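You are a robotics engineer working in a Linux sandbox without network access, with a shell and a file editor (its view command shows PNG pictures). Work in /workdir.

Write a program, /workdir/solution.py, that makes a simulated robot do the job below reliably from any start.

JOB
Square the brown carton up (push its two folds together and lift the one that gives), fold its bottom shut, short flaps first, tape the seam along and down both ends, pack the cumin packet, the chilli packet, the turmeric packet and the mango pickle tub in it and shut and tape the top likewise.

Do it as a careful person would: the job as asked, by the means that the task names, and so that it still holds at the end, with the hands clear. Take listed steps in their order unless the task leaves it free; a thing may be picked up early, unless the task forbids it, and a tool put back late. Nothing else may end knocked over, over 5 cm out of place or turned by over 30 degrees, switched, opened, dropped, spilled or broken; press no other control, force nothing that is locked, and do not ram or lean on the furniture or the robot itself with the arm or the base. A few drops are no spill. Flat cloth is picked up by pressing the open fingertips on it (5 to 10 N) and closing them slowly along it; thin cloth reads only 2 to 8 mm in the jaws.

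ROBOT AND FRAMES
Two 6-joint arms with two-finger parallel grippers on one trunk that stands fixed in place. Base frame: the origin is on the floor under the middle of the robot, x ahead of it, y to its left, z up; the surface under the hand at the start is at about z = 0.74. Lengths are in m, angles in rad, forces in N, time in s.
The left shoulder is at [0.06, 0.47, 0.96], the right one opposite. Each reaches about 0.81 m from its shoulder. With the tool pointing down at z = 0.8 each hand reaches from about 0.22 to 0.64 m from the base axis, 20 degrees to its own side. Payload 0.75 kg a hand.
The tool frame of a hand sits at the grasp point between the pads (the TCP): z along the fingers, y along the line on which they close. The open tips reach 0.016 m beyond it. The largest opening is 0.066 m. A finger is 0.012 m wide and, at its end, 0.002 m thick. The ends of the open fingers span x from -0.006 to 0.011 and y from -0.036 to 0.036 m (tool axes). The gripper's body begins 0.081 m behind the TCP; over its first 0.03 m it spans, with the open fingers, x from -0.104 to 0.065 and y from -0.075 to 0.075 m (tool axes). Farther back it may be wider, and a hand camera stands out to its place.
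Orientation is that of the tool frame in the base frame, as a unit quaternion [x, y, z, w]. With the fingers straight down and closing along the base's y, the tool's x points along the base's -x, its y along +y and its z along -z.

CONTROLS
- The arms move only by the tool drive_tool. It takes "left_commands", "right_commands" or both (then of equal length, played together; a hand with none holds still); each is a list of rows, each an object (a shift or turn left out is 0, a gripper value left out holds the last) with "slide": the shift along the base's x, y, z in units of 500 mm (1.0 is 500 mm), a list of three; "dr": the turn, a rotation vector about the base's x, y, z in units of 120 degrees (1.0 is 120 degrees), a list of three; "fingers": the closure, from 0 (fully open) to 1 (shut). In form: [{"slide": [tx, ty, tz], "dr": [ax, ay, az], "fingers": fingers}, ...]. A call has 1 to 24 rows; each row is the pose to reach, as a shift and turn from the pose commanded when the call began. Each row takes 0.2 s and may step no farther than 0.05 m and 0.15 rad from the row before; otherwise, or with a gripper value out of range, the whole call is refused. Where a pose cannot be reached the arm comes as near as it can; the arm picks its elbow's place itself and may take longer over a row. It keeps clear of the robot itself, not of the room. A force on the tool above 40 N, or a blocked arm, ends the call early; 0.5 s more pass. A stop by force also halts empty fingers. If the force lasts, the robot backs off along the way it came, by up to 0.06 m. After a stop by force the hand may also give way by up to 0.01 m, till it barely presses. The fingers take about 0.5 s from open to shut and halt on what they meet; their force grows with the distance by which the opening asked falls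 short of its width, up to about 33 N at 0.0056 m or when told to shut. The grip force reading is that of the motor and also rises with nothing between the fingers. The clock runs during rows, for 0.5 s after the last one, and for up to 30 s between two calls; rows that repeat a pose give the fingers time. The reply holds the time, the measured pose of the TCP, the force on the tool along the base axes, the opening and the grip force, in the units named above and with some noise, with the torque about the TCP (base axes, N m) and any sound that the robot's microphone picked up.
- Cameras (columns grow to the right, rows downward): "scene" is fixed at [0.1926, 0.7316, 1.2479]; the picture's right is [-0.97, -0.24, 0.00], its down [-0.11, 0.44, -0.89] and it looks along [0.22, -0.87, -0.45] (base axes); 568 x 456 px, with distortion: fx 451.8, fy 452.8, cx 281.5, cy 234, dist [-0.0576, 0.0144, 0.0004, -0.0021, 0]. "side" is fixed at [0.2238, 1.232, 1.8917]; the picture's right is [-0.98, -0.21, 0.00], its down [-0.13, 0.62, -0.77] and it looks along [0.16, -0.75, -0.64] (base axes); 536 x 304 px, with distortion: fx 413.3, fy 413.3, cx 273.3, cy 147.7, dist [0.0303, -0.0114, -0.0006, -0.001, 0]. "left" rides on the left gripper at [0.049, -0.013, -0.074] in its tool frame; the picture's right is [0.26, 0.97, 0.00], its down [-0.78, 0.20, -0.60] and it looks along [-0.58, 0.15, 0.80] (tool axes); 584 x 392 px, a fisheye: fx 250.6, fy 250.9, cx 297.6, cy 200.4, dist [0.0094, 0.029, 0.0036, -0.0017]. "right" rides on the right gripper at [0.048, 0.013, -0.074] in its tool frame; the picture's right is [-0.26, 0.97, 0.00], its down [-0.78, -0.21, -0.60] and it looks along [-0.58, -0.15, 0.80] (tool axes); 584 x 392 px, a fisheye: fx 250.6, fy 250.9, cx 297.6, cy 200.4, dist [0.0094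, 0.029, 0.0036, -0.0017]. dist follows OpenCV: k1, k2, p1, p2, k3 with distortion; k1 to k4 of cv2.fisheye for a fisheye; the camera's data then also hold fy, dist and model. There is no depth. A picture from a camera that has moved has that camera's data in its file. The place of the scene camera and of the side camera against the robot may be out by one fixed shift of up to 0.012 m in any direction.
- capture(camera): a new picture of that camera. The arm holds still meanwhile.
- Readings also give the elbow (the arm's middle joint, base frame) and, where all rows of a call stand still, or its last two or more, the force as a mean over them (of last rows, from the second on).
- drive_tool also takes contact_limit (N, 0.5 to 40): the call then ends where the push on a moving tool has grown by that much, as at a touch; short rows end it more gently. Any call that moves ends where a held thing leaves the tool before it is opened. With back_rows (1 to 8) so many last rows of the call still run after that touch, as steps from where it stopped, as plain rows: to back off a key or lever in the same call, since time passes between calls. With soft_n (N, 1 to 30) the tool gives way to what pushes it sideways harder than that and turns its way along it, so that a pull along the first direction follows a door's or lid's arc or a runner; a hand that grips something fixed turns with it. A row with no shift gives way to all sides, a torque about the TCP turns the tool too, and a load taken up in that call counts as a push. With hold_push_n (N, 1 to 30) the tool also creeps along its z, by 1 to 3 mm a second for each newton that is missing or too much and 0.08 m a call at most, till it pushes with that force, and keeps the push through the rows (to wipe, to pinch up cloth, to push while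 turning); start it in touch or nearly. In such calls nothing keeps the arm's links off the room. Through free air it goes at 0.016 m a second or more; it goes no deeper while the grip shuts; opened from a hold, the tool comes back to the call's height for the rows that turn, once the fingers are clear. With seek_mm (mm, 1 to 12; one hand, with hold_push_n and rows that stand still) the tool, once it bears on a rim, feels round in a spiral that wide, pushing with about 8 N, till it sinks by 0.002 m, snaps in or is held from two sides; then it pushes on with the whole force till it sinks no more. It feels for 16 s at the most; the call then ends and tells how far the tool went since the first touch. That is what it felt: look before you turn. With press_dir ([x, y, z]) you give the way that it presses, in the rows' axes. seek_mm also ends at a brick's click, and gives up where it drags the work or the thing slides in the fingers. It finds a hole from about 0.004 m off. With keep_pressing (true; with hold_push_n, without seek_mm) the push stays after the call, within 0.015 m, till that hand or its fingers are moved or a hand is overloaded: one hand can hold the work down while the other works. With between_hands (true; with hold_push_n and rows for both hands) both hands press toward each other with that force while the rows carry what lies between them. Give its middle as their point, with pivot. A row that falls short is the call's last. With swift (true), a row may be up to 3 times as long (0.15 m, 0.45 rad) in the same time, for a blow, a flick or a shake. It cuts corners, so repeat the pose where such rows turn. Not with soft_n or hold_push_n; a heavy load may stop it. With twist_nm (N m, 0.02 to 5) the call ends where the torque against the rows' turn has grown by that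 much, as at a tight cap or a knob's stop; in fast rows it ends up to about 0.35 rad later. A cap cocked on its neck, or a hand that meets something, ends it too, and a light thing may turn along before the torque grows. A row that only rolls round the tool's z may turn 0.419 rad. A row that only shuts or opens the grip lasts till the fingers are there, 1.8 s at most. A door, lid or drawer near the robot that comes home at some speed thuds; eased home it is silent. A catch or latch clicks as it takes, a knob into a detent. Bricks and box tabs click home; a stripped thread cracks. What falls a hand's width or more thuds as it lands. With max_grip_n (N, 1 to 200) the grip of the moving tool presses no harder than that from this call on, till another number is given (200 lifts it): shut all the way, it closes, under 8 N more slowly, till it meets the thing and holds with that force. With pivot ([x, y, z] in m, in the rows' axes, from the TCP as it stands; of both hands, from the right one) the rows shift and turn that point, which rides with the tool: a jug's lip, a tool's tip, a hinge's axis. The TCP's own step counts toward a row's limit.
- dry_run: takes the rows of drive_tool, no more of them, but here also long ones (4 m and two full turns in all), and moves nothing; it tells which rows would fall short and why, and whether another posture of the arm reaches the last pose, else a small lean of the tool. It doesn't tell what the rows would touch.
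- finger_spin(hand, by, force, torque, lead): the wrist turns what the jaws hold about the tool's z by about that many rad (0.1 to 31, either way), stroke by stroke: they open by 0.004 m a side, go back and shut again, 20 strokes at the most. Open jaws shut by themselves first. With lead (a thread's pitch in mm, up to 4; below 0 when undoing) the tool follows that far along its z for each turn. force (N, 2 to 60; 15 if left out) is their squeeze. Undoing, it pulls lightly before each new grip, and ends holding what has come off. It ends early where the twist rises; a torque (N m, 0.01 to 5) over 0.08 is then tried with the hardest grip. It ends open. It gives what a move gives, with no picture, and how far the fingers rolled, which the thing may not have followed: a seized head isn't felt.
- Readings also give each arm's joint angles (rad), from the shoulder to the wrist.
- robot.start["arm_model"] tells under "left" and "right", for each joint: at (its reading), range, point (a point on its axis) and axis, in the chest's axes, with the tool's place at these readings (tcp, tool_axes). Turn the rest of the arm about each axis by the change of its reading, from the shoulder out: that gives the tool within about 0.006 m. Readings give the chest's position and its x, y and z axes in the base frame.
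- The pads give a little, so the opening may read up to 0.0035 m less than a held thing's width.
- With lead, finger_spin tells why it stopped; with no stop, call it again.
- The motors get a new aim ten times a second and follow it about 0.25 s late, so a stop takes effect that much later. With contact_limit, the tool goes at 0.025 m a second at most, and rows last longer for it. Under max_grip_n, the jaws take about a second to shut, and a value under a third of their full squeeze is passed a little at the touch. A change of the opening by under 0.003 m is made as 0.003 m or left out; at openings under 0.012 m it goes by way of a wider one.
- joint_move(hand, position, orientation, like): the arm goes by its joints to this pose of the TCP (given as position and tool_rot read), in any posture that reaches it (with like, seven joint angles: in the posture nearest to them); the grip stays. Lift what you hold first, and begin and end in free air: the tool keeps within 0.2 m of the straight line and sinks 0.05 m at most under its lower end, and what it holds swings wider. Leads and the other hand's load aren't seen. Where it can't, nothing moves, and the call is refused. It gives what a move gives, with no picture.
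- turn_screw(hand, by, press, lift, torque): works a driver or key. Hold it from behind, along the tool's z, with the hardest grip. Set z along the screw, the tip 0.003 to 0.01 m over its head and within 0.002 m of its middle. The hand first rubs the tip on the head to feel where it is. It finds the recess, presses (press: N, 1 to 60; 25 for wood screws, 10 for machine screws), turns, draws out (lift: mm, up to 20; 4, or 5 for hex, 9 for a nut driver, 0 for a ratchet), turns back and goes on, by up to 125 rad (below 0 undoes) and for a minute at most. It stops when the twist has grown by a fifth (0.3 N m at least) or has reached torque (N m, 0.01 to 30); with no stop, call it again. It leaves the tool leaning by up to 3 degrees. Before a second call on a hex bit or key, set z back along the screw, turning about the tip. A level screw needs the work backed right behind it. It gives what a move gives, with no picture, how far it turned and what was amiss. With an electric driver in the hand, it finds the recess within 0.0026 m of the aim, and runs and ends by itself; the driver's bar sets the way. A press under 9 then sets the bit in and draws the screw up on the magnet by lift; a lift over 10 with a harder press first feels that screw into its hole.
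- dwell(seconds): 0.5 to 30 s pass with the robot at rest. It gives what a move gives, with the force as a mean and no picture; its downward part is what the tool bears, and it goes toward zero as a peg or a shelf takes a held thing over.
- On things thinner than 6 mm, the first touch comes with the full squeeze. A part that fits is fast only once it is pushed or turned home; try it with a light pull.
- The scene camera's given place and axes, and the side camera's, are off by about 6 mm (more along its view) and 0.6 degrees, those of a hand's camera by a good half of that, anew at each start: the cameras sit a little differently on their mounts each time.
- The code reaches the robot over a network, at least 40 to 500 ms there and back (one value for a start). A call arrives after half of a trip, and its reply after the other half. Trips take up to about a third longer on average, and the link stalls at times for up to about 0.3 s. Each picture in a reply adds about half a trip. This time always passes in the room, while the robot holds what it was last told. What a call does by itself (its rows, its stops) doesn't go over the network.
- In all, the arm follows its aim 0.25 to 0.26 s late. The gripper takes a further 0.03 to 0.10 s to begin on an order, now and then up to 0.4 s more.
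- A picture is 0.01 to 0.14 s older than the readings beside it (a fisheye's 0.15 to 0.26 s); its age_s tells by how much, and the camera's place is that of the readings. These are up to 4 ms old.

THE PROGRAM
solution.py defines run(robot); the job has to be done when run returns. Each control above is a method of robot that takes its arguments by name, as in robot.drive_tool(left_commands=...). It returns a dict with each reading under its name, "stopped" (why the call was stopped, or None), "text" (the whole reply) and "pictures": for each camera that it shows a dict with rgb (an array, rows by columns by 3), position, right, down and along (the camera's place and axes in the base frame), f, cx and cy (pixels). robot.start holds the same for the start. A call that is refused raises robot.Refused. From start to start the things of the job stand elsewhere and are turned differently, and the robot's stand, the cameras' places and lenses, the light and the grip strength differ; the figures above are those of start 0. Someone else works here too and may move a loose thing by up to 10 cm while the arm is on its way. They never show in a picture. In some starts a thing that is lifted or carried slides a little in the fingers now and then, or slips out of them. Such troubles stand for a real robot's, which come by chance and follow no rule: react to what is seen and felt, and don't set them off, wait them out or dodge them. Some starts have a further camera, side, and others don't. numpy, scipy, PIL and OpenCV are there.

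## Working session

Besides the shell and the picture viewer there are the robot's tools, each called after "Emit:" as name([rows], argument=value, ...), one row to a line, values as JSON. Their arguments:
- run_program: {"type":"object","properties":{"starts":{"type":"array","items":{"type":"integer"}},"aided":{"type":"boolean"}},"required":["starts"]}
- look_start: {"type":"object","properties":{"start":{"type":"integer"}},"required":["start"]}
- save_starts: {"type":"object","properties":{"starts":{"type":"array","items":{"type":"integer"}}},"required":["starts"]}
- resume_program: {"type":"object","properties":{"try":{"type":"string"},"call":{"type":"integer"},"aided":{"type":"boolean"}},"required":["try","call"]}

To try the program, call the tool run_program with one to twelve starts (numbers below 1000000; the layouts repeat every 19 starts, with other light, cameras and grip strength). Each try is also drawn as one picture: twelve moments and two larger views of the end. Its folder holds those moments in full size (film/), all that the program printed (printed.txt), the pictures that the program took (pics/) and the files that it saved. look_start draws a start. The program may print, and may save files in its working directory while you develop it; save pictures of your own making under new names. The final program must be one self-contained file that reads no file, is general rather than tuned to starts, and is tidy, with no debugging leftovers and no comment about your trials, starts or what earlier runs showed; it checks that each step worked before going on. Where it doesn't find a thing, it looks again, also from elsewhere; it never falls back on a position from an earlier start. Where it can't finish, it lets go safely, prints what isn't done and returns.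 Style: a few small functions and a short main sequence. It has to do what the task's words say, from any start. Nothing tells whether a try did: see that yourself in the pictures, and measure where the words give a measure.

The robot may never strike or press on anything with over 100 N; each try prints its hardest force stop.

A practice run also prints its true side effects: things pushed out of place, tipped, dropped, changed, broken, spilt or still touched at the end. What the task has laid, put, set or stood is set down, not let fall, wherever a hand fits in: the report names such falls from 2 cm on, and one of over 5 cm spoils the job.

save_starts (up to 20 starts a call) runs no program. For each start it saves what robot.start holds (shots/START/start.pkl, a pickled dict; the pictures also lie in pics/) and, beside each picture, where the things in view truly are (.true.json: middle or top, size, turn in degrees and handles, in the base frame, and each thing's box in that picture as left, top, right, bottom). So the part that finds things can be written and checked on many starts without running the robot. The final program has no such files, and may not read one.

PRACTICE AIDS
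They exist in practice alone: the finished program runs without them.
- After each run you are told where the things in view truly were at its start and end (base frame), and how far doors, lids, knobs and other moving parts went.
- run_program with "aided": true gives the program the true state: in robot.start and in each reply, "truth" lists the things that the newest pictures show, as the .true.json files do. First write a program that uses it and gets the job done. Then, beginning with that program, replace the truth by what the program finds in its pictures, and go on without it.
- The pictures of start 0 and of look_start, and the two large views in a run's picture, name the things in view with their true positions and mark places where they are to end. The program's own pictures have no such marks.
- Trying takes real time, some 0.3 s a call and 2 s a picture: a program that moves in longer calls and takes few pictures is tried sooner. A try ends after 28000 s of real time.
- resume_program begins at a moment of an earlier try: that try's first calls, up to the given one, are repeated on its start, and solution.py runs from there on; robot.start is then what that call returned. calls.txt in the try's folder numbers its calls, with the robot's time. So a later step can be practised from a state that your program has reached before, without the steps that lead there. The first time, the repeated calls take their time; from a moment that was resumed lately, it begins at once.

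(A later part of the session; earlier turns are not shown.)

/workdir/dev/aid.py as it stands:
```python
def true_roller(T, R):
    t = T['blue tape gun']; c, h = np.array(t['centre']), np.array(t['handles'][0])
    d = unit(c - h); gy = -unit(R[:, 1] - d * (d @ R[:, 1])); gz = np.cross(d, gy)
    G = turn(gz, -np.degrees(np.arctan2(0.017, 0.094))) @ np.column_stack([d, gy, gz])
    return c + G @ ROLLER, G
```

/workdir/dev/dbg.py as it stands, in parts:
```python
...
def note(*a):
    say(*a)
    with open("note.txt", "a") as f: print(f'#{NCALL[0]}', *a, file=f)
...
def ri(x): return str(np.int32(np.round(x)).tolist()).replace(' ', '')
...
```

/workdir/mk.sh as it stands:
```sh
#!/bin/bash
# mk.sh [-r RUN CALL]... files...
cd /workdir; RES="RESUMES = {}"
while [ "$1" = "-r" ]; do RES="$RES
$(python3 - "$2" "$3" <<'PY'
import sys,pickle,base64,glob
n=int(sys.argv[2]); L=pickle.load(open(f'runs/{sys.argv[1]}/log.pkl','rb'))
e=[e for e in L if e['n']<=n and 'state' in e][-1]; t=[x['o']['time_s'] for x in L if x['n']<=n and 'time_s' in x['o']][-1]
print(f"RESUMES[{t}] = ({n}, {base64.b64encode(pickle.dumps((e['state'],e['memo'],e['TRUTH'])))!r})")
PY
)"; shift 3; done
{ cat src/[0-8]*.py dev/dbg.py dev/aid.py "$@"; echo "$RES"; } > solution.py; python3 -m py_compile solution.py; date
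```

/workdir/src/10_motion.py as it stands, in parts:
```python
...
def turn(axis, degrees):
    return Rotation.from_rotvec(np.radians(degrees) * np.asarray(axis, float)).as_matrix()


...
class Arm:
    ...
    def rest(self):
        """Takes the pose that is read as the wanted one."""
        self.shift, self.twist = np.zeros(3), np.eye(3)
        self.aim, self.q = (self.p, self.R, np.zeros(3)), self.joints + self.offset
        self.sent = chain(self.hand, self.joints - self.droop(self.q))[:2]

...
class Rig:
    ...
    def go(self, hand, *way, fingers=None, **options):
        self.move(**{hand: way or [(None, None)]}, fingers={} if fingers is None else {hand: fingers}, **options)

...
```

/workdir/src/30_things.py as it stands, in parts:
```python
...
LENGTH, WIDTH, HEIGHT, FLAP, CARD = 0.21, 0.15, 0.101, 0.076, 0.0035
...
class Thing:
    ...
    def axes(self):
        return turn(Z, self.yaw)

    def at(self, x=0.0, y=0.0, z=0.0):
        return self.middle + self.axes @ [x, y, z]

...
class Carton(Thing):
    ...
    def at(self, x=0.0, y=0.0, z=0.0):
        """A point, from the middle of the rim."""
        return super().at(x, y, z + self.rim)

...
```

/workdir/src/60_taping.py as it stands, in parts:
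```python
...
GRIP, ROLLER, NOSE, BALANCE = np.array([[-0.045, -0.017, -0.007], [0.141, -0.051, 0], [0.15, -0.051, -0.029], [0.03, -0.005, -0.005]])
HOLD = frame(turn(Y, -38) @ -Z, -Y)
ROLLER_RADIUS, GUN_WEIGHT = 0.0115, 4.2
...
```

```bash
cd /workdir && cat src/70_packing.py src/80_job.py; cat dev/x1.py dev/aid.py dev/dbg.py
```

```text
# ---------------------------------------------------------------- packing

def hand_points():
    """Points on the open fingers, the gripper's body, its cameras and the wrist, in tool axes."""
    points = [(x, s * y, 0.016 - d) for d in np.arange(0, 0.09, 0.012) for s in (-1, 1)
              for x in (-0.006 - d / 4, 0.011 + d / 7) for y in (0.033, 0.036 + d / 2)]
    points += product((-0.032, 0.032), np.linspace(-0.075, 0.075, 7), (-0.081, -0.11))
    points += product((-0.104, 0.065), (-0.025, 0, 0.025), (-0.075, -0.1, -0.13))
    return np.array(points + list(product((-0.04, 0.04), (-0.035, 0.035), np.linspace(-0.12, -0.24, 5))))


def clearance(points, blocks):
    half = np.linalg.norm(blocks[:, :, :3], axis=1)[:, None]
    beyond = np.abs((points - blocks[:, None, :, 3]) @ (blocks[:, :, :3] / half)) - half
    return (np.linalg.norm(np.maximum(beyond, 0), axis=2) + np.minimum(beyond.max(2), 0)).min()


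def grasp_pose(thing, grasp, back=0.0, up=0.0):
    """A grasp is how far ahead of the middle the fingertips go, the way they come from, and the hand's lean, roll and skew."""
    ahead, heading, lean, roll, skew = grasp
    along = turn(Z, heading + thing.yaw) @ X
    toward = turn(Z, skew) @ along
    R = turn(toward, roll) @ leaning(toward, lean)
    return tip_at(thing.middle + along * ahead + Z * (thing.grip[1] - abs(roll) * 0.0002 + up) - R[:, 2] * back, R)


def grasp_cost(thing, hand, grasp, others):
    """Grows with an awkward hand, a stretched arm and a want of room."""
    p, R = grasp_pose(thing, grasp)
    q = joints_for(hand, p, R, np.array([0, 0, 0, 0, 1.0, 0]))
    if joint_margin(q) < 0.15 or q[4] < 0.3:
        return np.inf
    top = np.array(list(product((-1, 0, 1), (-1, 1), [1], [1]))) @ thing.bulk().T
    points = np.vstack([top, *[p + (hand_points() - Z * back) @ R.T for back in (0, 0.025, 0.05)]])
    room = clearance(points, np.array([slab((0, 1), (-1, 1), (0.6, TABLE)), *[other.bulk() for other in others]]))
    stretch = np.linalg.norm(p - HAND * R[:, 2] - shoulder(hand))
    faults = [(grasp[2] - 25) / 12, grasp[3] / 12, grasp[4] / 14, max(stretch - 0.55, 0) / 0.015, max(0.012 - room, 0) / 0.004]
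    return np.sum(np.square(faults)) + 0.2 * abs(q[5])


def plan_grasp(thing, others, ahead, hands=HANDS):
    """The best grasp, with its cost and its hand."""
    tilts = range(-24, 25, 12)
    ways = product(range(0, 360, 10), [0], [0]) if isinstance(thing, Tub) else product((0, 180), tilts, tilts)
    grasps = [(ahead, heading, lean, roll, skew) for (heading, roll, skew), lean in product(ways, range(15, 56, 10))]
    return min((grasp_cost(thing, hand, grasp, others), hand, grasp) for hand in hands for grasp in grasps)


def pick(rig, thing, hand, grasp):
    """Aims anew from close by, grips the thing and lifts it."""
    park(rig, HANDS[hand == 'left'])
    rig.travel(**{hand: [in_reach(hand, *grasp_pose(thing, grasp, 0.05, 0.17))]}, fingers={hand: 0})
    rig.go(hand, grasp_pose(thing, grasp, 0.05, 0.04), grasp_pose(thing, grasp, 0.05))
    middle, yaw = thing.middle, thing.yaw
    if not recognise(rig, thing, [rig.look(hand)], wobble=WOBBLE / 100) or np.linalg.norm(thing.middle - middle) > 0.025:
        raise Stopped(f'the {thing.name} is not where it was')
    thing.yaw = yaw if isinstance(thing, Tub) else yaw + (thing.yaw - yaw + 90) % 180 - 90
    rig.go(hand, grasp_pose(thing, grasp, 0.04))
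    rig.go(hand, grasp_pose(thing, grasp), step=0.012)
    rig.go(hand, fingers=1, free=False, max_grip_n=15)
    if abs(rig.arm[hand].opening - thing.width) > 0.008:
        raise Stopped(f'the {thing.name} was missed')
    rig.go(hand, grasp_pose(thing, grasp, 0, 0.03), step=0.012)
    rig.go(hand, in_reach(hand, *grasp_pose(thing, grasp, 0.03, 0.12)))


def draw_near(rig, thing, others):
    """Takes a thing that lies awkwardly by its near end and sets it down where it can be taken well."""
    easy, plans = (-thing.size[0] / 4, 0, 25, 0, 0), []
    for hand in HANDS:
        cost, _, grasp = plan_grasp(thing, others, easy[0], [hand])
        for y in np.linspace(-0.12, 0.12, 13):
            spot = copy(thing)
            spot.moved([0.515, y], np.degrees(np.arctan2(y - shoulder(hand)[1], 0.455)))
            plans.append((cost + grasp_cost(spot, hand, easy, others), hand, grasp, spot))
    cost, hand, grasp, spot = min(plans, key=lambda plan: plan[0])
    if cost == np.inf:
        raise Failed(f'the {thing.name} is out of reach')
    pick(rig, thing, hand, grasp)
    rig.travel(**{hand: [grasp_pose(spot, easy, 0, 0.12)]})
    rig.go(hand, grasp_pose(spot, easy, 0, 0.035))
    rig.go(hand, grasp_pose(spot, easy), free=False, step=0.008)
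    rig.go(hand, fingers=0, free=False, max_grip_n=200)
    rig.go(hand, grasp_pose(spot, easy, 0.03, 0.02), grasp_pose(spot, easy, 0.03, 0.2))
    thing.moved(spot.middle, spot.yaw)


def inside(box, along, across, up):
    """The fingertips over the floor of the carton, which stands with its seam across the table; across is away from the robot."""
    toward = -box.axes[:, 1] * np.sign(across)
    lean = 25 if across > 0 else np.interp(up, [0.15, 0.21], [25, 8])
    return tip_at(box.at(along, -across, 0.0075 - box.rim + up), leaning(toward, lean))


def place(rig, box, thing, hand, along, across):
    """Lowers the thing between the flaps, sets it on the floor and lets it go."""
    middle = np.sign(across) * 0.018
    rig.go(hand, in_reach(hand, rig.arm[hand].aim[0] * [1, 1, 0] + Z * 1.02, rig.arm[hand].aim[1]))
    rig.travel(**{hand: [inside(box, along / 2, middle, 0.255)]})
    rig.go(hand, inside(box, along / 2, middle, 0.215))
    rig.go(hand, inside(box, along, middle, 0.168), inside(box, along, across, 0.152), inside(box, along, across, thing.grip[1] + 0.012),
           free=False, step=0.015)
    rig.go(hand, inside(box, along, across, thing.grip[1] + 0.001), free=False, step=0.005)
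    rig.go(hand, fingers=0.05, free=False, max_grip_n=200)
    if along:
        push_aside(rig, box, hand, np.sign(along), along, across)
    rig.go(hand, inside(box, 0, across * 0.9, 0.1), inside(box, 0, across * 0.9, 0.152), inside(box, 0, middle, 0.235), free=False)


def push_aside(rig, box, hand, side, along, across):
    """The fingers go down shut beside the packet and open, so that they push it to the end of the carton."""
    near = across - 0.008
    rig.go(hand, inside(box, along, across, 0.058), free=False)
    rig.go(hand, inside(box, -side * 0.012, near, 0.058), fingers=1, free=False)
    rig.go(hand, inside(box, -side * 0.012, near, 0.027), free=False, step=0.01)
    rig.go(hand, *[inside(box, side * s, near, 0.027) for s in np.linspace(-0.009, 0.015, 8)], fingers=(1, 0), free=False)
    rig.go(hand, inside(box, 0, near, 0.043), fingers=0.3, free=False)


def is_packed(rig, box, thing):
    """Looks down into the carton for the thing's tint."""
    hand = min(HANDS, key=lambda hand: np.linalg.norm(rig.arm[hand].p - box.middle))
    rig.travel(**{hand: [viewpoint(hand, box.at(z=-0.05), 80, 80, 0.36)]}, fingers={hand: 0})
    camera = rig.look(hand)
    floor = grid((-0.1, 0.1), (-0.07, 0.07), thing.levels[-1] + 0.0075, CELL) @ box.axes.T + box.middle
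    return (camera.sample(Outline(camera, TINTS[thing.name]).vote, floor) > 0).sum() * CELL ** 2 > 0.0008


def pack(rig, box, thing, goods, gun, spot):
    """Puts one thing into the carton at a spot of its floor; the other goods still lie on the table."""
    locate(rig, thing, *goods)
    others = [box, gun, *goods]
    cost, hand, grasp = plan_grasp(thing, others, thing.grip[0])
    if cost > 6.5:
        draw_near(rig, thing, others)
        locate(rig, thing, *goods)
        cost, hand, grasp = plan_grasp(thing, others, thing.grip[0])
    if cost == np.inf:
        raise Failed(f'the {thing.name} cannot be gripped')
    pick(rig, thing, hand, grasp)
    place(rig, box, thing, hand, *spot)


# ---------------------------------------------------------------- the job

def ensure(rig, what, step, done, carton=None):
    """Repeats a step till it is seen to be done, with a fresh look at the carton after each try."""
    for _ in range(3):
        try:
            step()
        except Stopped as why:
            print(f'{what}: {why}')
            withdraw(rig)
        if carton:
            locate(rig, carton)
        if done():
            return
    raise Failed(f'could not {what}')


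class Job:
    """The steps of the job. Places on the table are reckoned from where the tape gun lay."""

    def __init__(self, rig):
        self.rig, self.flat, self.gun = rig, LyingCarton(), Gun()
        self.box = self.home = None

    def place(self, x, left_of_gun, y=0.0):
        """A place on the table at x and y, or farther left to keep its distance from the gun."""
        return np.array([x, max(self.home.middle[1] + left_of_gun, y), TABLE])

    def square(self):
        rig, flat = self.rig, self.flat
        calibrate(rig, flat)
        locate(rig, self.gun)
        self.home = copy(self.gun)
        goal = self.place(0.335, 0.355)

        def lies_ready():
            return np.linalg.norm(flat.middle - goal) < 0.015 and abs(flat.yaw) < 3.5

        def open_up():
            if not lies_ready():
                ensure(rig, 'slide the flat carton', lambda: slide_flat(rig, flat, goal), lies_ready, flat)
            square_up(rig, flat)

        ensure(rig, 'square the carton up', open_up, lambda: abs(flat.corner - 90) < 12, flat)
        self.box = Carton(goal, 90, upright=False)

        def stands():
            if not search(rig, self.box):
                return True
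            locate(rig, flat)

        ensure(rig, 'stand the carton up', lambda: stand_up(rig, flat), stands)

    def bring(self, goal, yaw, near=0.02, straight=7):
        """Slides the standing carton by a long flap till it is near a place and a heading."""
        box = self.box

        def there():
            return np.linalg.norm(box.middle - goal) < near and abs(box.yaw - yaw) < straight

        if not there():
            ensure(self.rig, 'move the carton', lambda: swing(self.rig, box, goal, (yaw - box.yaw + 135) % 180 - 135), there, box)

    def shut(self, pincher, start, end, yaw):
        rig, box = self.rig, self.box
        self.bring(start, 90, 0.04, 12)
        ensure(rig, 'fold the short flaps', lambda: fold_short_flaps(rig, box), lambda: min(box.flaps[1::2]) > 55, box)
        ensure(rig, 'fold the first long flap', lambda: fold_far_flap(rig, box, pincher), lambda: box.flaps[0] > 25, box)
        self.bring(end, yaw)
        ensure(rig, 'fold the long flaps', lambda: fold_long_flaps(rig, box), lambda: min(box.flaps) > 35, box)

    def tape(self, rest):
        rig, box = self.rig, self.box
        ensure(rig, 'tape the seam', lambda: tape_seam(rig, box, self.gun, rest), lambda: is_taped(rig, box), box)

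    def shut_bottom(self):
        self.shut('right', self.place(0.325, 0.35), self.place(0.32, 0.22), -15)

    def tape_bottom(self):
        aside = copy(self.home)
        aside.middle = aside.middle - Y * 0.03
        self.tape(aside)

    def turn_over(self):
        """The carton has the same outline either way up, but only its bottom is taped."""
        rig, box = self.rig, self.box
        ensure(rig, 'turn the carton over', lambda: turn_over(rig, box, self.place(0.335, 0.3)), lambda: not is_taped(rig, box), box)
        self.box = Carton(box.middle, box.yaw, upright=True)

    def pack(self):
        rig, box = self.rig, self.box
        goods = [Packet('cumin packet'), Packet('chilli packet'), Packet('turmeric packet'), Tub('mango pickle tub')]
        for k, spot in enumerate(((0.02, 0.044), (-0.02, 0.044), (0, 0.045), (0, -0.054))):
            self.bring(np.array([0.305, 0, TABLE]), 90, 0.025, 8)
            thing, rest = goods[k], goods[k + 1:]
            ensure(rig, f'pack the {thing.name}', lambda: pack(rig, box, thing, rest, self.gun, spot), lambda: is_packed(rig, box, thing), box)

    def shut_top(self):
        self.shut('left', np.array([0.305, 0, TABLE]), self.place(0.39, 0.21, 0.04), -20)

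    def tape_top(self):
        self.tape(self.home)


STEPS = {'square the carton up': Job.square, 'fold the bottom shut': Job.shut_bottom, 'tape the bottom': Job.tape_bottom,
         'turn the carton over': Job.turn_over, 'pack the goods': Job.pack, 'fold the top shut': Job.shut_top, 'tape the top': Job.tape_top}


def run(robot):
    rig = Rig(robot)
    job, todo = Job(rig), list(STEPS)
    try:
        while todo:
            STEPS[todo[0]](job)
            todo.pop(0)
        park(rig, *HANDS)
    except (Failed, robot.Refused) as why:
        print(f'Stopped: {why}. Not done: {", ".join(todo)}.')
        withdraw(rig)
def tape_pass(rig, box, first, fd, ff, tf, nd, nf):
    far, near = LENGTH / 2 + 0.006 + ROLLER_RADIUS - fd, -LENGTH / 2 - 0.002 - ROLLER_RADIUS + nd
    out = []
    def pose(along, up, lean, forward=0.0, down=0.0, across=0.0):
        G = box.axes @ turn(Y, -lean) @ np.column_stack([-Z, X, -Y])
        return box.at(along, across, up + 0.003 + ROLLER_RADIUS) + G @ (GRIP - ROLLER), G @ HOLD, box.axes @ [forward, 0, -down]
    def roll(*way, **options):
        n0 = len(rig.heard); rig.go('right', *[pose(*step) for step in way], **{'free': False, **options})
        T = TRUTH; f, b = T['brown carton'], T['back wall']; c = (np.array(f['centre']) + b['centre']) / 2; A = turn(Z, f['yaw'] + 180)
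        p, G = true_roller(T, rig.arm['right'].R); l = A.T @ (p - c); l[0] = abs(l[0])
        l = (l - [LENGTH / 2 + CARD + ROLLER_RADIUS, 0, HEIGHT / 2 + 0.014]) * 1000
        out.append(f"{ri(l[[0, 2]])}c{((c - box.middle) @ box.axes[:, 0]) * 1000:.0f}o{rig.arm['right'].opening * 1000 - 20:.0f}" + rig.heard[n0:].replace('rip', 'r').replace('snap', 'SNAP').replace(',', '').replace(' ', ''))
    roll((far + 0.02, 0.01, 0, 0, 0, -0.12), (far + 0.025, -0.03, 0, 0, 0, -0.03), free=True)
    roll((far + 0.02, -0.065, 0), free=True); out.clear()
    roll((far, -0.065, 0, -ff), step=0.005)
    for u in (-0.05, -0.035, -0.015): roll((far, u, 0, -ff, -3), step=0.004)
    roll((far - 0.002 + fd, 0.006, 0, -2, -2), step=0.005)
    roll((far - 0.018 + fd, 0.004, 0, -2), step=0.006)
    roll((far - 0.025 + fd, -0.002, 2, 0, 10), (far - 0.075, -0.002, 3, 0, 10), step=0.008)
    if first: hold_edge(rig, box)
    roll((near + 0.11, -0.002, 10, 0, 10), (near + 0.06, -0.002, 25, 0, 9), (near + 0.025, -0.001, 52, 0, tf), step=0.01, spin=0.06)
    roll((near + 0.005, -0.001, 54, 0, tf), step=0.005)
    roll((near - 0.006, -0.006, 54, 0, 3), (near - 0.004, -0.016, 54, 2), step=0.005)
    roll((near, -0.016, 58, nf), step=0.004)
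    roll((near, -0.06, 60, nf), step=0.004)
    roll((near, -0.06, 42, 4), (near - 0.03, -0.055, 40), step=0.008, spin=0.05)
    roll((near - 0.04, 0.05, 32), step=0.02)
    rig.go('left', (rig.arm['left'].p + box.axes @ [0, 0.02, 0.05], None), free=False)
    roll((near, 0.07, 20, 0, 0, -0.12), (0.06, 0.06, 0, 0, 0, -0.2))
    note('PASS', fd, ff, tf, nd, nf, ' '.join(out[:-1]))
def trial(job):
    rig, box = job.rig, job.box
    for k, P in enumerate([(0.004, 8, 8, 0.0, 7), (0.004, 11, 8, 0.002, 8), (0.010, 8, 7, 0.0, 9)]):
        if k:
            rig.go('left', (rig.arm['left'].p + Z * 0.1, None))
            f, b = TRUTH['brown carton'], TRUTH['back wall']; c = (np.array(f['centre']) + b['centre']) / 2
            box.moved(c + off, f['yaw'] + 180); hold_seam(rig, box)
        else:
            f, b = TRUTH['brown carton'], TRUTH['back wall']; off = box.middle - (np.array(f['centre']) + b['centre']) / 2
        tape_pass(rig, box, True, *P)
def true_roller(T, R):
    t = T['blue tape gun']; c, h = np.array(t['centre']), np.array(t['handles'][0])
    d = unit(c - h); gy = -unit(R[:, 1] - d * (d @ R[:, 1])); gz = np.cross(d, gy)
    G = turn(gz, -np.degrees(np.arctan2(0.017, 0.094))) @ np.column_stack([d, gy, gz])
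    return c + G @ ROLLER, G
# ---- development logging (never part of the final program)
import pickle, traceback, sys, base64
def say(*a):
    with open('say.txt', 'a') as f: print(*a, file=f)
def note(*a):
    say(*a)
    with open("note.txt", "a") as f: print(f'#{NCALL[0]}', *a, file=f)
def r3(x, n=3): return np.round(np.asarray(x, float), n).tolist()
def ri(x): return str(np.int32(np.round(x)).tolist()).replace(' ', '')
RIG = []; JOB = []; LOG = []; TRUTH = {}; NCALL = [0]; MEMO = {}
def _note(o):
    for t in o.get('truth') or []: TRUTH[t['name'].replace('brown carton ', '')] = dict(t, n=NCALL[0])
def flaps(): return ' '.join(f"{''.join(w[0] for w in k.split()[:2])}={v['now']:.0f}" for k, v in sorted(TRUTH.items()) if 'now' in v and v['n'] >= NCALL[0] - 1 and abs(v['now']) > 3.5 and abs(v['now'] - 90) > 3.5 and k not in ('back wall', 'right wall'))
def tline():
    c = TRUTH.get('brown carton')
    return f"C{ri(np.array(c['centre']) * 1000)} {c['yaw']:.0f} {c.get('tilt')} " + flaps() if c else ''
class Spy:
    def __init__(s, robot): s.r = robot; s.start = robot.start; s.Refused = robot.Refused; _note(robot.start)
    def __getattr__(s, name):
        def call(**kw):
            o = getattr(s.r, name)(**kw); NCALL[0] += 1; _note(o)
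            LOG.append(dict(n=NCALL[0], name=name, kw=kw, o={k: v for k, v in o.items() if k not in ('pictures', 'truth')}, pic=(o.get('pictures') or {}).get(kw.get('camera')), cam=kw.get('camera'), bias=RIG[0].bias, TRUTH=dict(TRUTH)))
            return o
        return call
_follow = Rig.follow
def _logged(s, paths, fingers={}, free=True, **options):
    aims = {h: v[-1] for h, v in paths.items()}; n0 = len(s.heard); fr = sys._getframe(1)
    while fr.f_code.co_name in ('move', 'go', 'travel', 'roll', 'f2'): fr = fr.f_back
    try: _follow(s, paths, fingers, free, **options)
    finally:
        line = f"#{NCALL[0]} {s.reply['time_s']:.0f}s {fr.f_code.co_name}"
        for h, (p, R, *_) in aims.items():
            a = s.arm[h]; line += f" {h[0].upper()}{ri(p * 1000)} e{ri((a.p - p) * 1000)} {np.degrees(np.linalg.norm(rotvec(a.R @ R.T))):.0f}d F{ri(a.force)} o{a.opening*1000:.0f}"
        _state(s); say(line, tline(), s.heard[n0:], s.reply['stopped'] or '')
        if s.heard[n0:] or s.reply['stopped']: note(fr.f_code.co_name, s.heard[n0:], s.reply['stopped'] or '')
Rig.follow = _logged
def _state(rig):
    if not LOG: return
    LOG[-1]['state'] = {h: dict(a.__dict__) for h, a in rig.arm.items()}; MEMO['bias'] = rig.bias, rig.certainty; MEMO['whites'] = rig.whites
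    MEMO['job'] = {k: (type(v).__name__, v.__dict__) for k, v in JOB[0].__dict__.items() if isinstance(v, Thing)}
    LOG[-1]['memo'] = pickle.dumps(MEMO)
def true_pose(th):
    get = lambda k: TRUTH[k] if k in TRUTH and TRUTH[k]['n'] >= NCALL[0] - 1 else None
    if isinstance(th, LyingCarton):
        t = get('brown carton'); return t and [*t['centre'][:2], t['yaw'] + 90]
    if isinstance(th, Carton):
        f, b, t = get('brown carton'), get('back wall'), get('inside')
        if f and b: return [*(np.array(f['centre']) + b['centre'])[:2] / 2, f['yaw']]
        return t and [*t['top'][:2], t['yaw']]
    t = get('blue tape gun' if th.name == 'tape gun' else th.name)
    return t and [*t['centre'][:2], t['yaw'] + 90 * ('packet' in th.name)]
SC = []; _rough, _fit, _rec = rough_pose, fit, recognise
def rough_pose(*a): o = _rough(*a); SC.append(o[0]); return o
def fit(*a, **k):
    o = _fit(*a, **k); SC.append(o[1])
    if k.get('learn'): note('calibrated', r3(o[0]), r3(o[1], 2), *[ri(RIG[0].bias[BIAS[h]] * np.repeat([1000, 57.3, 57.3, 57.3], 3)) for h in HANDS])
    return o
def recognise(rig, th, cams, **k):
    SC.clear(); m0, y0 = th.middle, th.yaw; ok = _rec(rig, th, cams, **k); t = true_pose(th); _state(rig)
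    note(th.name.split()[0], 'ok' if ok else 'NOT FOUND', r3(SC, 2), ri([*th.middle[:2] * 1000, th.yaw]), 'vs expected', ri([*(th.middle - m0)[:2] * 1000, (th.yaw - y0 + 90) % 180 - 90]),
         'err ' + ri([*(th.middle[:2] - t[:2]) * 1000, (th.yaw - t[2] + 90) % 180 - 90]) if t else '', ri(th.flaps) if hasattr(th, 'flaps') else '', ri(th.corner) if hasattr(th, 'corner') else '', flaps() if th.name == 'carton' else '')
    return ok
def _wrap(name):
    f = globals()[name]
    def g(*a, **k): o = f(*a, **k); note(name, o); return o
    globals()[name] = g
for _n in ('is_packed', 'is_taped', 'plan_grasp'): _wrap(_n)
def steps(job, first=0, last=99):
    for k, (name, step) in enumerate(STEPS.items()):
        if first <= k <= last: note('=====', k, name, f"{job.rig.reply['time_s']:.0f}s"); step(job); dump()
    if last == 99: park(job.rig, *HANDS); note('===== END', f"{job.rig.reply['time_s']:.0f}s")
def dump(): pickle.dump(LOG, open('log.pkl', 'wb'))
def run(robot):
    RESUME = RESUMES and robot.start.get('time_s', 1) > 0 and RESUMES[min(RESUMES, key=lambda t: abs(t - robot.start['time_s']))]
    if RESUME: NCALL[0] = RESUME[0]
    rig = Rig(Spy(robot)); RIG.append(rig); job = Job(rig); JOB.append(job)
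    if RESUME:
        st, memo, truth = pickle.loads(base64.b64decode(RESUME[1]))
        MEMO.update(pickle.loads(memo))
        for k, v in truth.items(): TRUTH.setdefault(k, v)
        for h, d in st.items(): rig.arm[h].__dict__.update(d)
        rig.bias, rig.certainty = MEMO['bias']; rig.whites = MEMO.get('whites', rig.whites)
        for k, (cls, d) in MEMO['job'].items(): o = object.__new__(globals()[cls]); o.__dict__.update(d); setattr(job, k, o)
        if 'left_position' in robot.start: rig.take(robot.start)
    try: trial(job)
    except Exception as e: note('EXC', repr(e), [f.name for f in traceback.extract_tb(e.__traceback__)][2:]); print(repr(e))
    dump()
```

```bash
cd /workdir && ls tmp | head -50; ls runs | tail -20; cat dev/off.py; cat dev/fake.py; cat dev/full.py
```

```text
a.png
b.png
bias.pkl
c1.png
c4.png
c7.png
cal.pkl
f4.txt
f7.txt
g.py
k.py
log.pkl
src_old
t.py
t1.py
t2.py
t3.py
t4.py
x.py
047_start4
048_start4
049_start4
050_start4
051_start4
052_start4
053_start1
053_start18
053_start3
053_start4
053_start6
053_start7
054_start1
054_start18
054_start3
054_start4
054_start6
054_start7
055_start7
056_start4
import sys, glob, json, pickle, os
from PIL import Image
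for _f in sorted(glob.glob('/workdir/src/[0-8]*.py')): exec(compile(open(_f).read(),_f,'exec'))
def Cam(pic, hand='left', joints=np.zeros(6), bias=BIAS_SPREAD*0, whites=None):
    pic=dict(pic); pic.setdefault('fy',pic['f'])
    c=Camera(pic,hand,joints,bias,[] if whites is None else whites); c.rgb=pic['rgb']; return c
class R0:
    def __init__(s): s.bias, s.certainty = np.zeros(24), np.diag(BIAS_SPREAD ** -2.0)
    def calibrate(s, b, c): s.bias, s.certainty = b, c
def cams(run, bias=None):
    out = []; W = {h: [] for h in HANDS}
    for e in log(run):
        if 'left_position' in e['o']: last = e['o']
        if e['cam'] in HANDS:
            b = bias if bias is not None else e['bias'][:24] if e.get('bias') is not None else BIAS_SPREAD*0
            out.append(Cam(e['pic'], e['cam'], np.delete(last[e['cam'] + '_joint angles'], 2), b, W[e['cam']])); out[-1].n=e['n']; out[-1].e=e
    return out
def startcams(s):
    S=pickle.load(open(f'/workdir/shots/{s}/start.pkl','rb')); return [Cam(S['pictures'][h],h,np.delete(S[h+'_joint angles'],2)) for h in HANDS]
def overlay(cam, B, scale=0.7, ol=None, gain=1.3):
    im=draw(cam,[],scale,gain=gain)
    if ol is not None:
        for a in ol.points: cv2.circle(im,tuple(np.int32(a*scale)),0,(0,255,255),-1)
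    i,sp,n=silhouette(B,cam.p)
    for a in cam.project(np.einsum('nij,nj->ni',B[i],sp)): cv2.circle(im,tuple(np.int32(np.clip(a*scale,-999,999))),1,(255,0,255),-1)
    return im
def all_things(): return [Packet(n+' packet') for n in ('cumin','chilli','turmeric')]+[Tub('mango pickle tub'),Gun()]
def true_pose(T,th):
    if isinstance(th,LyingCarton): o,y=flat_truth(T); return np.array([*o[:2],y])
    t=T.get('blue tape gun' if th.name=='tape gun' else th.name)
    if t is None: return np.zeros(3)
    return np.array([*t['centre'][:2],t['yaw']+90*('packet' in th.name)])
def perr(th,tp):
    d=(th.yaw-tp[2]+90)%180-90 if 'gun' not in th.name else (th.yaw-tp[2]+180)%360-180
    return f"{(th.middle[0]-tp[0])*1000:.0f},{(th.middle[1]-tp[1])*1000:.0f},{d*('tub' not in th.name):.1f}"
np.set_printoptions(linewidth=200,suppress=True,precision=4)
def r3(x, n=3): return np.round(np.asarray(x, float), n).tolist()
def loadpic(path):
    d = json.load(open(path.replace('.png', '.json'))); d['rgb'] = np.array(Image.open(path).convert('RGB')); return d
def draw(cam, segs, scale=1.5, col=(255, 0, 255), img=None, gain=1.0):
    if img is None:
        img = cv2.resize(np.clip(cam.rgb * gain, 0, 255).astype(np.uint8), None, fx=scale, fy=scale, interpolation=cv2.INTER_CUBIC)
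    for a, b in segs:
        P = np.linspace(a, b, 16); uv = (cam.project(P) + 0.5) * scale - 0.5
        if np.abs(uv).max() < 1e4: cv2.polylines(img, [np.round(uv * 16).astype(np.int32)], False, col, 1, cv2.LINE_AA, 4)
    return img
def sheet(imgs, out, cols=3):
    H = max(i.shape[0] for i in imgs); W = max(i.shape[1] for i in imgs); rows = (len(imgs) + cols - 1) // cols
    m = np.zeros((H * rows, W * cols, 3), np.uint8)
    for k, i in enumerate(imgs): m[(k // cols) * H:(k // cols) * H + i.shape[0], (k % cols) * W:(k % cols) * W + i.shape[1]] = i
    Image.fromarray(m).save(out)
def loop(P): return [(P[i], P[(i + 1) % len(P)]) for i in range(len(P))]
def lastrun(): return sorted(glob.glob('/workdir/runs/*'))[-1]
def rectify(cam, o, ex, ey, xr, yr, res=0.0004, gain=1.0, grid=0.02):
    xs = np.arange(xr[0], xr[1], res); ys = np.arange(yr[0], yr[1], res)
    X = np.asarray(o) + xs[None, :, None] * np.asarray(ex) + ys[:, None, None] * np.asarray(ey)
    uv = cam.project(X).astype(np.float32)
    im = cv2.remap(np.clip(cam.rgb * gain, 0, 255).astype(np.uint8), uv[..., 0], uv[..., 1], cv2.INTER_CUBIC)
    if grid:
        ov = im.copy()
        for g in np.arange(np.ceil(xr[0] / grid), xr[1] / grid):
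            i = int(round((g * grid - xr[0]) / res)); cv2.line(ov, (i, 0), (i, len(ys)), (255, 0, 0), 1)
        for g in np.arange(np.ceil(yr[0] / grid), yr[1] / grid):
            i = int(round((g * grid - yr[0]) / res)); cv2.line(ov, (0, i), (len(xs), i), (255, 0, 0), 1)
        im = cv2.addWeighted(im, 0.7, ov, 0.3, 0)
        for g in np.arange(np.ceil(xr[0] / grid), xr[1] / grid):
            cv2.putText(im, f'{g*grid*1000:.0f}', (int((g * grid - xr[0]) / res) + 1, 10), 0, 0.35, (255, 255, 0), 1)
        for g in np.arange(np.ceil(yr[0] / grid), yr[1] / grid):
            cv2.putText(im, f'{g*grid*1000:.0f}', (1, int((g * grid - yr[0]) / res) - 1), 0, 0.35, (255, 255, 0), 1)
    return im
def plot(series, w=260, h=200, title='', rng=None):
    im = np.full((h, w, 3), 255, np.uint8); A = np.vstack([np.c_[x, y] for x, y in series])
    lo, hi = (A.min(0), A.max(0)) if rng is None else (np.array(rng[0]), np.array(rng[1]))
    T = lambda P: ((P - lo) / (hi - lo + 1e-9) * [w - 20, -(h - 30)] + [10, h - 10]).astype(np.int32)
    cv2.line(im, tuple(T(np.array([lo[0], 0]))), tuple(T(np.array([hi[0], 0]))), (200, 200, 200))
    for (x, y), c in zip(series, [(255, 0, 0), (0, 150, 0), (0, 0, 255), (200, 120, 0), (150, 0, 150), (0, 150, 150)] * 5):
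        P = T(np.c_[x, y]); cv2.polylines(im, [P], False, c, 1, cv2.LINE_AA)
        for p in P: cv2.circle(im, tuple(p), 1, c, -1)
    cv2.putText(im, f'{title} y {lo[1]:.3g}..{hi[1]:.3g}', (2, 12), 0, 0.4, (0, 0, 0), 1)
    return im

def log(run=None): return pickle.load(open((run or lastrun())+'/log.pkl','rb'))
def shots(run=None, out='/workdir/tmp/a.png', cols=3, scale=0.9, sel=None, cams=None, gain=1.4):
    P=[e for e in log(run) if e['cam'] and (cams is None or e['cam'] in cams)]
    if sel is not None: P=[P[i] for i in sel] if not isinstance(sel,slice) else P[sel]
    ims=[]
    for e in P:
        im=draw(Cam(e['pic']),[],scale,gain=gain); cv2.putText(im,f"#{e['n']} {e['cam']}",(4,14),0,0.5,(255,255,0),1); ims.append(im)
    sheet(ims,out,cols)
def truth(s):
    T = {}
    for f in glob.glob(f'/workdir/shots/{s}/pics/*.true.json'): T.update({t['name'].replace('brown carton ', ''): t for t in json.load(open(f))['things']})
    return T
def flat_truth(T):
    t = T['inside']
    yaw = t['yaw'] + 90
    return np.array(t['top']) * [1, 1, 0] + turn(Z, yaw) @ X * 0.0447, yaw
def replay(run, a=0, b=9999, both=False):
    for e in log(run if '/' in run else glob.glob(f'/workdir/runs/{run}*')[0]):
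        if a <= e['n'] <= b and 'state' in e:
            s = f"#{e['n']}"
            for h, d in e['state'].items():
                if both or h + '_commands' in e['kw']: s += f" {h[0].upper()} {r3(d['aim'][0])} e{np.int32(np.round((d['p'] - d['aim'][0]) * 1000)).tolist()} F{np.int32(d['force']).tolist()} o{d['opening'] * 1000:.0f}"
            T = e.get('TRUTH', {}); c = T.get('brown carton')
            if c: s += f" C{c['centre']} {c['yaw']:.0f} {c.get('tilt')}"
            s += ' ' + ' '.join(f"{''.join(w[0] for w in k.split()[:2])}={v['now']:.0f}" for k, v in sorted(T.items()) if 'now' in v and v['n'] == e['n'] and abs(v['now']) > 3.5 and abs(v['now'] - 90) > 3)
            print(s.replace(', ', ','), e['o']['stopped'] or '')

def job_state(run, n):
    e=[e for e in log(run) if e['n']<=n and 'memo' in e][-1]; M=pickle.loads(e['memo']); out={}
    for k,(cls,d) in M['job'].items(): o=object.__new__(globals()[cls]); o.__dict__.update(d); out[k]=o
    r=R0(); r.bias,r.certainty=M['bias']; return r,out
# offline dry run of solution.py on a layout, with perfect perception: checks joints and clearances.  fake.py START [v]
import sys, pickle, os, glob, json, numpy as np
os.chdir('/workdir/tmp')
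src = open('/workdir/solution.py').read(); G = {}; exec(compile(src, 'solution.py', 'exec'), G)
from scipy.spatial.transform import Rotation
HANDS = G['HANDS']; exec(open('/workdir/dev/geo.py').read(), G); W = {h: 0.066 for h in HANDS}
S = int(sys.argv[1]); T = {}
for f in glob.glob(f'/workdir/shots/{S}/pics/*.true.json'): T.update({t['name'].replace('brown carton ', ''): t for t in json.load(open(f))['things']})
T.setdefault('blue tape gun', dict(centre=[0.43, {7: -0.164, 8: -0.3, 13: -0.24, 14: -0.27, 17: -0.29}.get(S), 0.769], yaw=0))
class Fake:
    Refused = ValueError
    def __init__(s, start): s.start = start; s.o = dict(start); s.o.pop('truth', None); s.rig = None; s.pics = 0
    def out(s):
        for h, a in s.rig.arm.items():
            s.o[h + '_joint angles'] = np.insert(a.q, 2, 0)
            s.o[h + '_opening'] = {'pick': 0.05, 'take_gun': 0.02}.get(WHO[0], 0.02 if a.weight > 3 else W[h])
        return dict(s.o, stopped=None, text='')
    def drive_tool(s, **k): s.o['time_s'] += 0.8 + 0.2 * len(k.get('left_commands') or k.get('right_commands')); return s.out()
    def dwell(s, seconds): s.o['time_s'] += seconds; return s.out()
    def capture(s, camera): s.pics += 1; s.o['time_s'] += 0.6; return dict(s.out(), pictures=s.start['pictures'])
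F = Fake(pickle.load(open(f'/workdir/shots/{S}/start.pkl', 'rb'))); WHO = ['']
Rig, Arm = G['Rig'], G['Arm']; init = Rig.__init__; GOODS = {}
def ini(s, r): init(s, r); F.rig = s
Rig.__init__ = ini; Rig.look = lambda s, h: F.capture(h) and None
def rec(rig, th, cams, **k):
    if not hasattr(th, 'known') and not isinstance(th, G['Carton']):
        th.known = 1
        if isinstance(th, G['LyingCarton']): t = T['inside']; y = t['yaw'] + 90; th.moved(np.array(t['top']) + G['turn'](G['Z'], y) @ G['X'] * 0.0447, y)
        else: t = T['blue tape gun' if th.name == 'tape gun' else th.name]; th.moved(np.array(t['centre']), t['yaw'] + 90 * ('packet' in th.name))
    return True
G['recognise'] = rec; G['Outline'] = lambda *a: None; G['LyingCarton'].fit = lambda s, rig, o, pose, **k: (pose, 1)
def via(name):
    f = G[name]
    def g(*a):
        try: f(*a)
        except (AttributeError, G['Stopped']): pass
        return True
    G[name] = g
for n in ('is_packed', 'is_taped'): via(n)
_it = G['is_taped']; _c = [0]
def it2(*a): _it(*a); _c[0] += 1; return _c[0] != 2
G['is_taped'] = it2
def feel(rig, *hands): rig.move(**{h: [(rig.arm[h].aim[0] - G['Z'] * 0.011, None)] for h in hands}, free=False)
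G['feel_down'] = feel
wu = G['wedge_under']
def wedge(rig, flat):
    try: wu(rig, flat)
    except G['Stopped']: rig.go('right', (rig.arm['right'].p - G['Y'] * 0.05, None))
G['wedge_under'] = wedge
Q = {h: [] for h in HANDS}; cmd = Arm.command
def c2(s, *a):
    q0 = s.q; o = cmd(s, *a); Q[s.hand].append((s.q, np.abs(s.q - q0).max())); return o
Arm.command = c2
fol = Rig.follow
def f2(s, paths, *a, **k):
    fr = sys._getframe(1)
    while fr.f_code.co_name in ('move', 'go', 'travel', 'roll'): fr = fr.f_back
    WHO[0] = fr.f_code.co_name
    for h in Q: Q[h].clear()
    q0 = {h: s.arm[h].q for h in HANDS}
    for h, f in (a[0] if a else k.get('fingers', {})).items(): W[h] = 0.066 * (1 - np.min(f))
    fol(s, paths, *a, **k); line = f"#{G['NCALL'][0]} {F.o['time_s']:.0f}s"; bad = False
    for h in paths:
        q = np.array([x[0] for x in Q[h]]); m = min(G['joint_margin'](x) for x in q); d = max(x[1] for x in Q[h])
        b = q[:, 4].min(); w = max(np.linalg.norm(G['chain'](h, x)[3][3] - G['shoulder'](h)) for x in q)
        if m < 0.1 or d > 0.3 or b < 0.2 or w > 0.59 or len(sys.argv) > 2:
            line += f" {h[0]} m{m:.2f} d{d:.2f} b{b:.2f} w{w:.3f} {np.round(q[-1], 1).tolist()}".replace(', ', ','); bad = True
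    worst = {}; job = G['JOB'][0]; OB = {}
    if job.home is not None and s.arm['right'].weight == 0 and WHO[0] not in ('take_gun', 'put_gun'): OB.update(G['put'](G['GUNB'], job.gun.middle + [0, 0, 0.029], job.gun.axes))
    if job.box is not None and WHO[0] in ('survey', 'park', 'take_gun', 'put_gun', 'is_packed', 'is_taped', 'pick', 'draw_near') or job.box is not None and sys._getframe(1).f_code.co_name == 'travel' and WHO[0] != 'roll_carton':
        OB.update({f'box{i}': b for i, b in enumerate(job.box.blocks())})
    for i in range(0, max(len(v) for v in Q.values()), 2):
        B = {}
        for h in HANDS:
            q = Q[h][i][0] if Q[h] else q0[h]; B[h] = G['arm_blocks'](h, q, W[h])
            if h == 'right' and s.arm[h].weight > 3:
                p, R = G['chain'](h, q)[:2]; Rg = R @ G['HOLD'].T; B[h].update(G['put'](G['GUNB'], p - Rg @ G['GRIP'], Rg))
        cand = {'LR': G['bdist'](B['left'], B['right'])}
        for h in paths:
            own = {k: v for k, v in B[h].items() if k != 'upper'}
            cand[h[0]] = G['bdist']({k: v for k, v in own.items() if k[:2] not in ('f0', 'f1', 'pl', 'ro')}, G['ROOM'])
            if OB: cand[h[0] + 'o'] = G['bdist'](own, OB)
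        for kk, v in cand.items(): worst[kk] = min(worst.get(kk, v), v)
    for kk, v in worst.items():
        if v[0] < (0.025 if kk == 'LR' else 0.012): line += f" [{kk} {v[0]*1000:.0f} {v[1]}/{v[2]}]"; bad = True
    if bad: print(WHO[0], line, flush=True)
Rig.follow = f2; G['say'] = lambda *a: None; G['note'] = lambda *a: print(*a) if 'EXC' in str(a[0]) or 'File' in str(a[0]) or '==' in str(a[0]) else None; G['dump'] = lambda: 0
G['run'](F); print('end', F.o['time_s'], 'calls', G['NCALL'][0], 'pics', F.pics)
def trial(job): steps(job)
```

View /workdir/tmp/a.png

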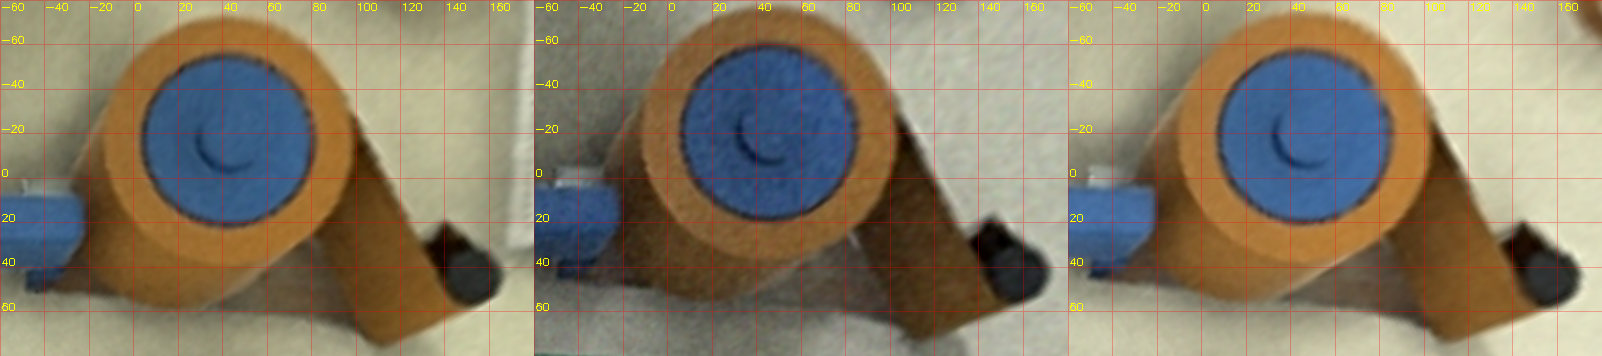

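```bash
cd /workdir && cat > dev/x2.py <<'EOF'
def wall_pass(rig, box, lean, fd, ff):
    far = LENGTH / 2 + CARD + ROLLER_RADIUS - fd
    out = []
    def pose(along, up, lean, forward=0.0, down=0.0, across=0.0):
        G = box.axes @ turn(Y, -lean) @ np.column_stack([-Z, X, -Y])
        return box.at(along, across, up + 0.003 + ROLLER_RADIUS) + G @ (GRIP - ROLLER), G @ HOLD, box.axes @ [forward, 0, -down]
    def roll(*way, **options):
        n0 = len(rig.heard); rig.go('right', *[pose(*step) for step in way], **{'free': False, **options})
        T = TRUTH; f, b = T['brown carton'], T['back wall']; c = (np.array(f['centre']) + b['centre']) / 2; A = turn(Z, f['yaw'] + 180)
        p, G = true_roller(T, rig.arm['right'].R); l = A.T @ (p - c); l[0] = abs(l[0])
        l = (l - [LENGTH / 2 + CARD + ROLLER_RADIUS, 0, HEIGHT / 2 + 0.014]) * 1000
        g = box.axes.T @ G; tl = np.degrees(np.arctan2(g[0, 0], -g[2, 0])); sk = np.degrees(np.arcsin(g[0, 2]))
        out.append(f"{ri(l[[0, 2]])}l{tl:.0f}s{sk:.0f}c{((c - box.middle) @ box.axes[:, 0]) * 1000:.0f}o{rig.arm['right'].opening * 1000 - 20:.0f}" + rig.heard[n0:].replace('rip', 'r').replace('snap', 'SNAP').replace(',', '').replace(' ', ''))
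    roll((far + 0.025, -0.065, lean), free=True)
    roll((far + 0.015, -0.065, lean), free=True)
    roll((far, -0.065, lean, -ff), step=0.005)
    for u in (-0.04, -0.015): roll((far, u, lean, -ff, -3), step=0.004)
    roll((far + 0.02, 0.0, lean), (far + 0.02, 0.06, lean / 2), step=0.02)
    note('PASS', lean, fd, ff, ' '.join(out[1:]))
    roll((far + 0.03, -0.02, lean / 2), free=True)
def trial(job):
    rig, box = job.rig, job.box
    far = LENGTH / 2 + 0.006 + ROLLER_RADIUS
    def pose(along, up, lean, forward=0.0, down=0.0, across=0.0):
        G = box.axes @ turn(Y, -lean) @ np.column_stack([-Z, X, -Y])
        return box.at(along, across, up + 0.003 + ROLLER_RADIUS) + G @ (GRIP - ROLLER), G @ HOLD, box.axes @ [forward, 0, -down]
    rig.go('right', pose(far + 0.02, 0.01, 0, 0, 0, -0.12), pose(far + 0.025, -0.03, 0, 0, 0, -0.03))
    for P in [(-20, 0.002, 4), (-10, 0.002, 4), (0, 0.002, 4), (-20, -0.003, 4), (-20, 0.008, 4), (-26, 0.002, 4), (-10, 0.008, 4)]:
        try: wall_pass(rig, box, *P)
        except Failed as e: note('FAIL', P, e); rig.arm['right'].rest()
EOF
./mk.sh -r 054_start7 149 -r 054_start4 150 dev/x2.py; cat runs/055_start7/note.txt | grep PASS; cat runs/056_start4/note.txt | grep PASS
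```

```text
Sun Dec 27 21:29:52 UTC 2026
#171 PASS 0.004 8 8 0.0 7 [2,-76]c-6o3 [3,-57]c-6o3 [2,-41]c-6o3 [1,-16]c-6o3 [-4,6]c-7o2 [-21,1]c-7o2 [-61,1]c-7o2r [-49,0]c-6o3rrrr [-29,0]c-6o3r [-19,1]c-6o2 [-49,-1]c-6o2 [-70,1]c-6o5r [-29,0]c-6o6rr [36,38]c-6o2
#197 PASS 0.004 11 8 0.002 8 [3,-88]c-6o4 [2,-68]c-6o4 [3,-47]c-6o4r [2,-24]c-6o4r [-7,-2]c-6o2 [-3,-9]c-6o2 [2,-46]c-6o4r [-115,1]c-55o3SNAPr [-93,0]c-55o3r [-93,2]c-55o2r [-118,1]c-55o2 [-104,0]c-55o4r [-101,2]c-55o8r [-22,31]c-55o2r
#172 PASS 0.004 8 8 0.0 7 [2,-69]c-13o2 [2,-52]c-13o2r [1,-38]c-13o2r [1,-18]c-13o2r [-6,9]c-13o2 [-21,0]c-13o2 [-68,0]c-13o2rr [-41,0]c-13o2rrrrr [-21,0]c-13o2r [2,-25]c-13o2 [0,-34]c-13o3r [0,-79]c-12o3r [35,-64]c-12o2SNAP [46,41]c-12o2
#198 PASS 0.004 11 8 0.002 8 [1,-76]c-13o4 [0,-57]c-13o4 [2,-41]c-13o4 [2,-22]c-13o4 [-8,5]c-13o2 [-22,1]c-13o2 [-67,0]c-13o2rr [-46,0]c-13o2rrrr [-26,0]c-13o2r [-26,0]c-13o2 [-53,1]c-13o2 [-70,0]c-13o5rr [-32,1]c-13o7r [41,39]c-13o2
#224 PASS 0.01 8 7 0.0 9 [3,-81]c-14o3 [0,-60]c-14o3r [-1,-45]c-14o3r [0,-26]c-14o3r [-7,3]c-14o2 [-7,-5]c-14o2 [1,-36]c-14o4r [-92,1]c-51o4 [-72,1]c-51o3 [-73,0]c-51o3 [-103,0]c-51o3 [-118,1]c-51o5 [-79,1]c-51o7 [-3,31]c-51o2
```

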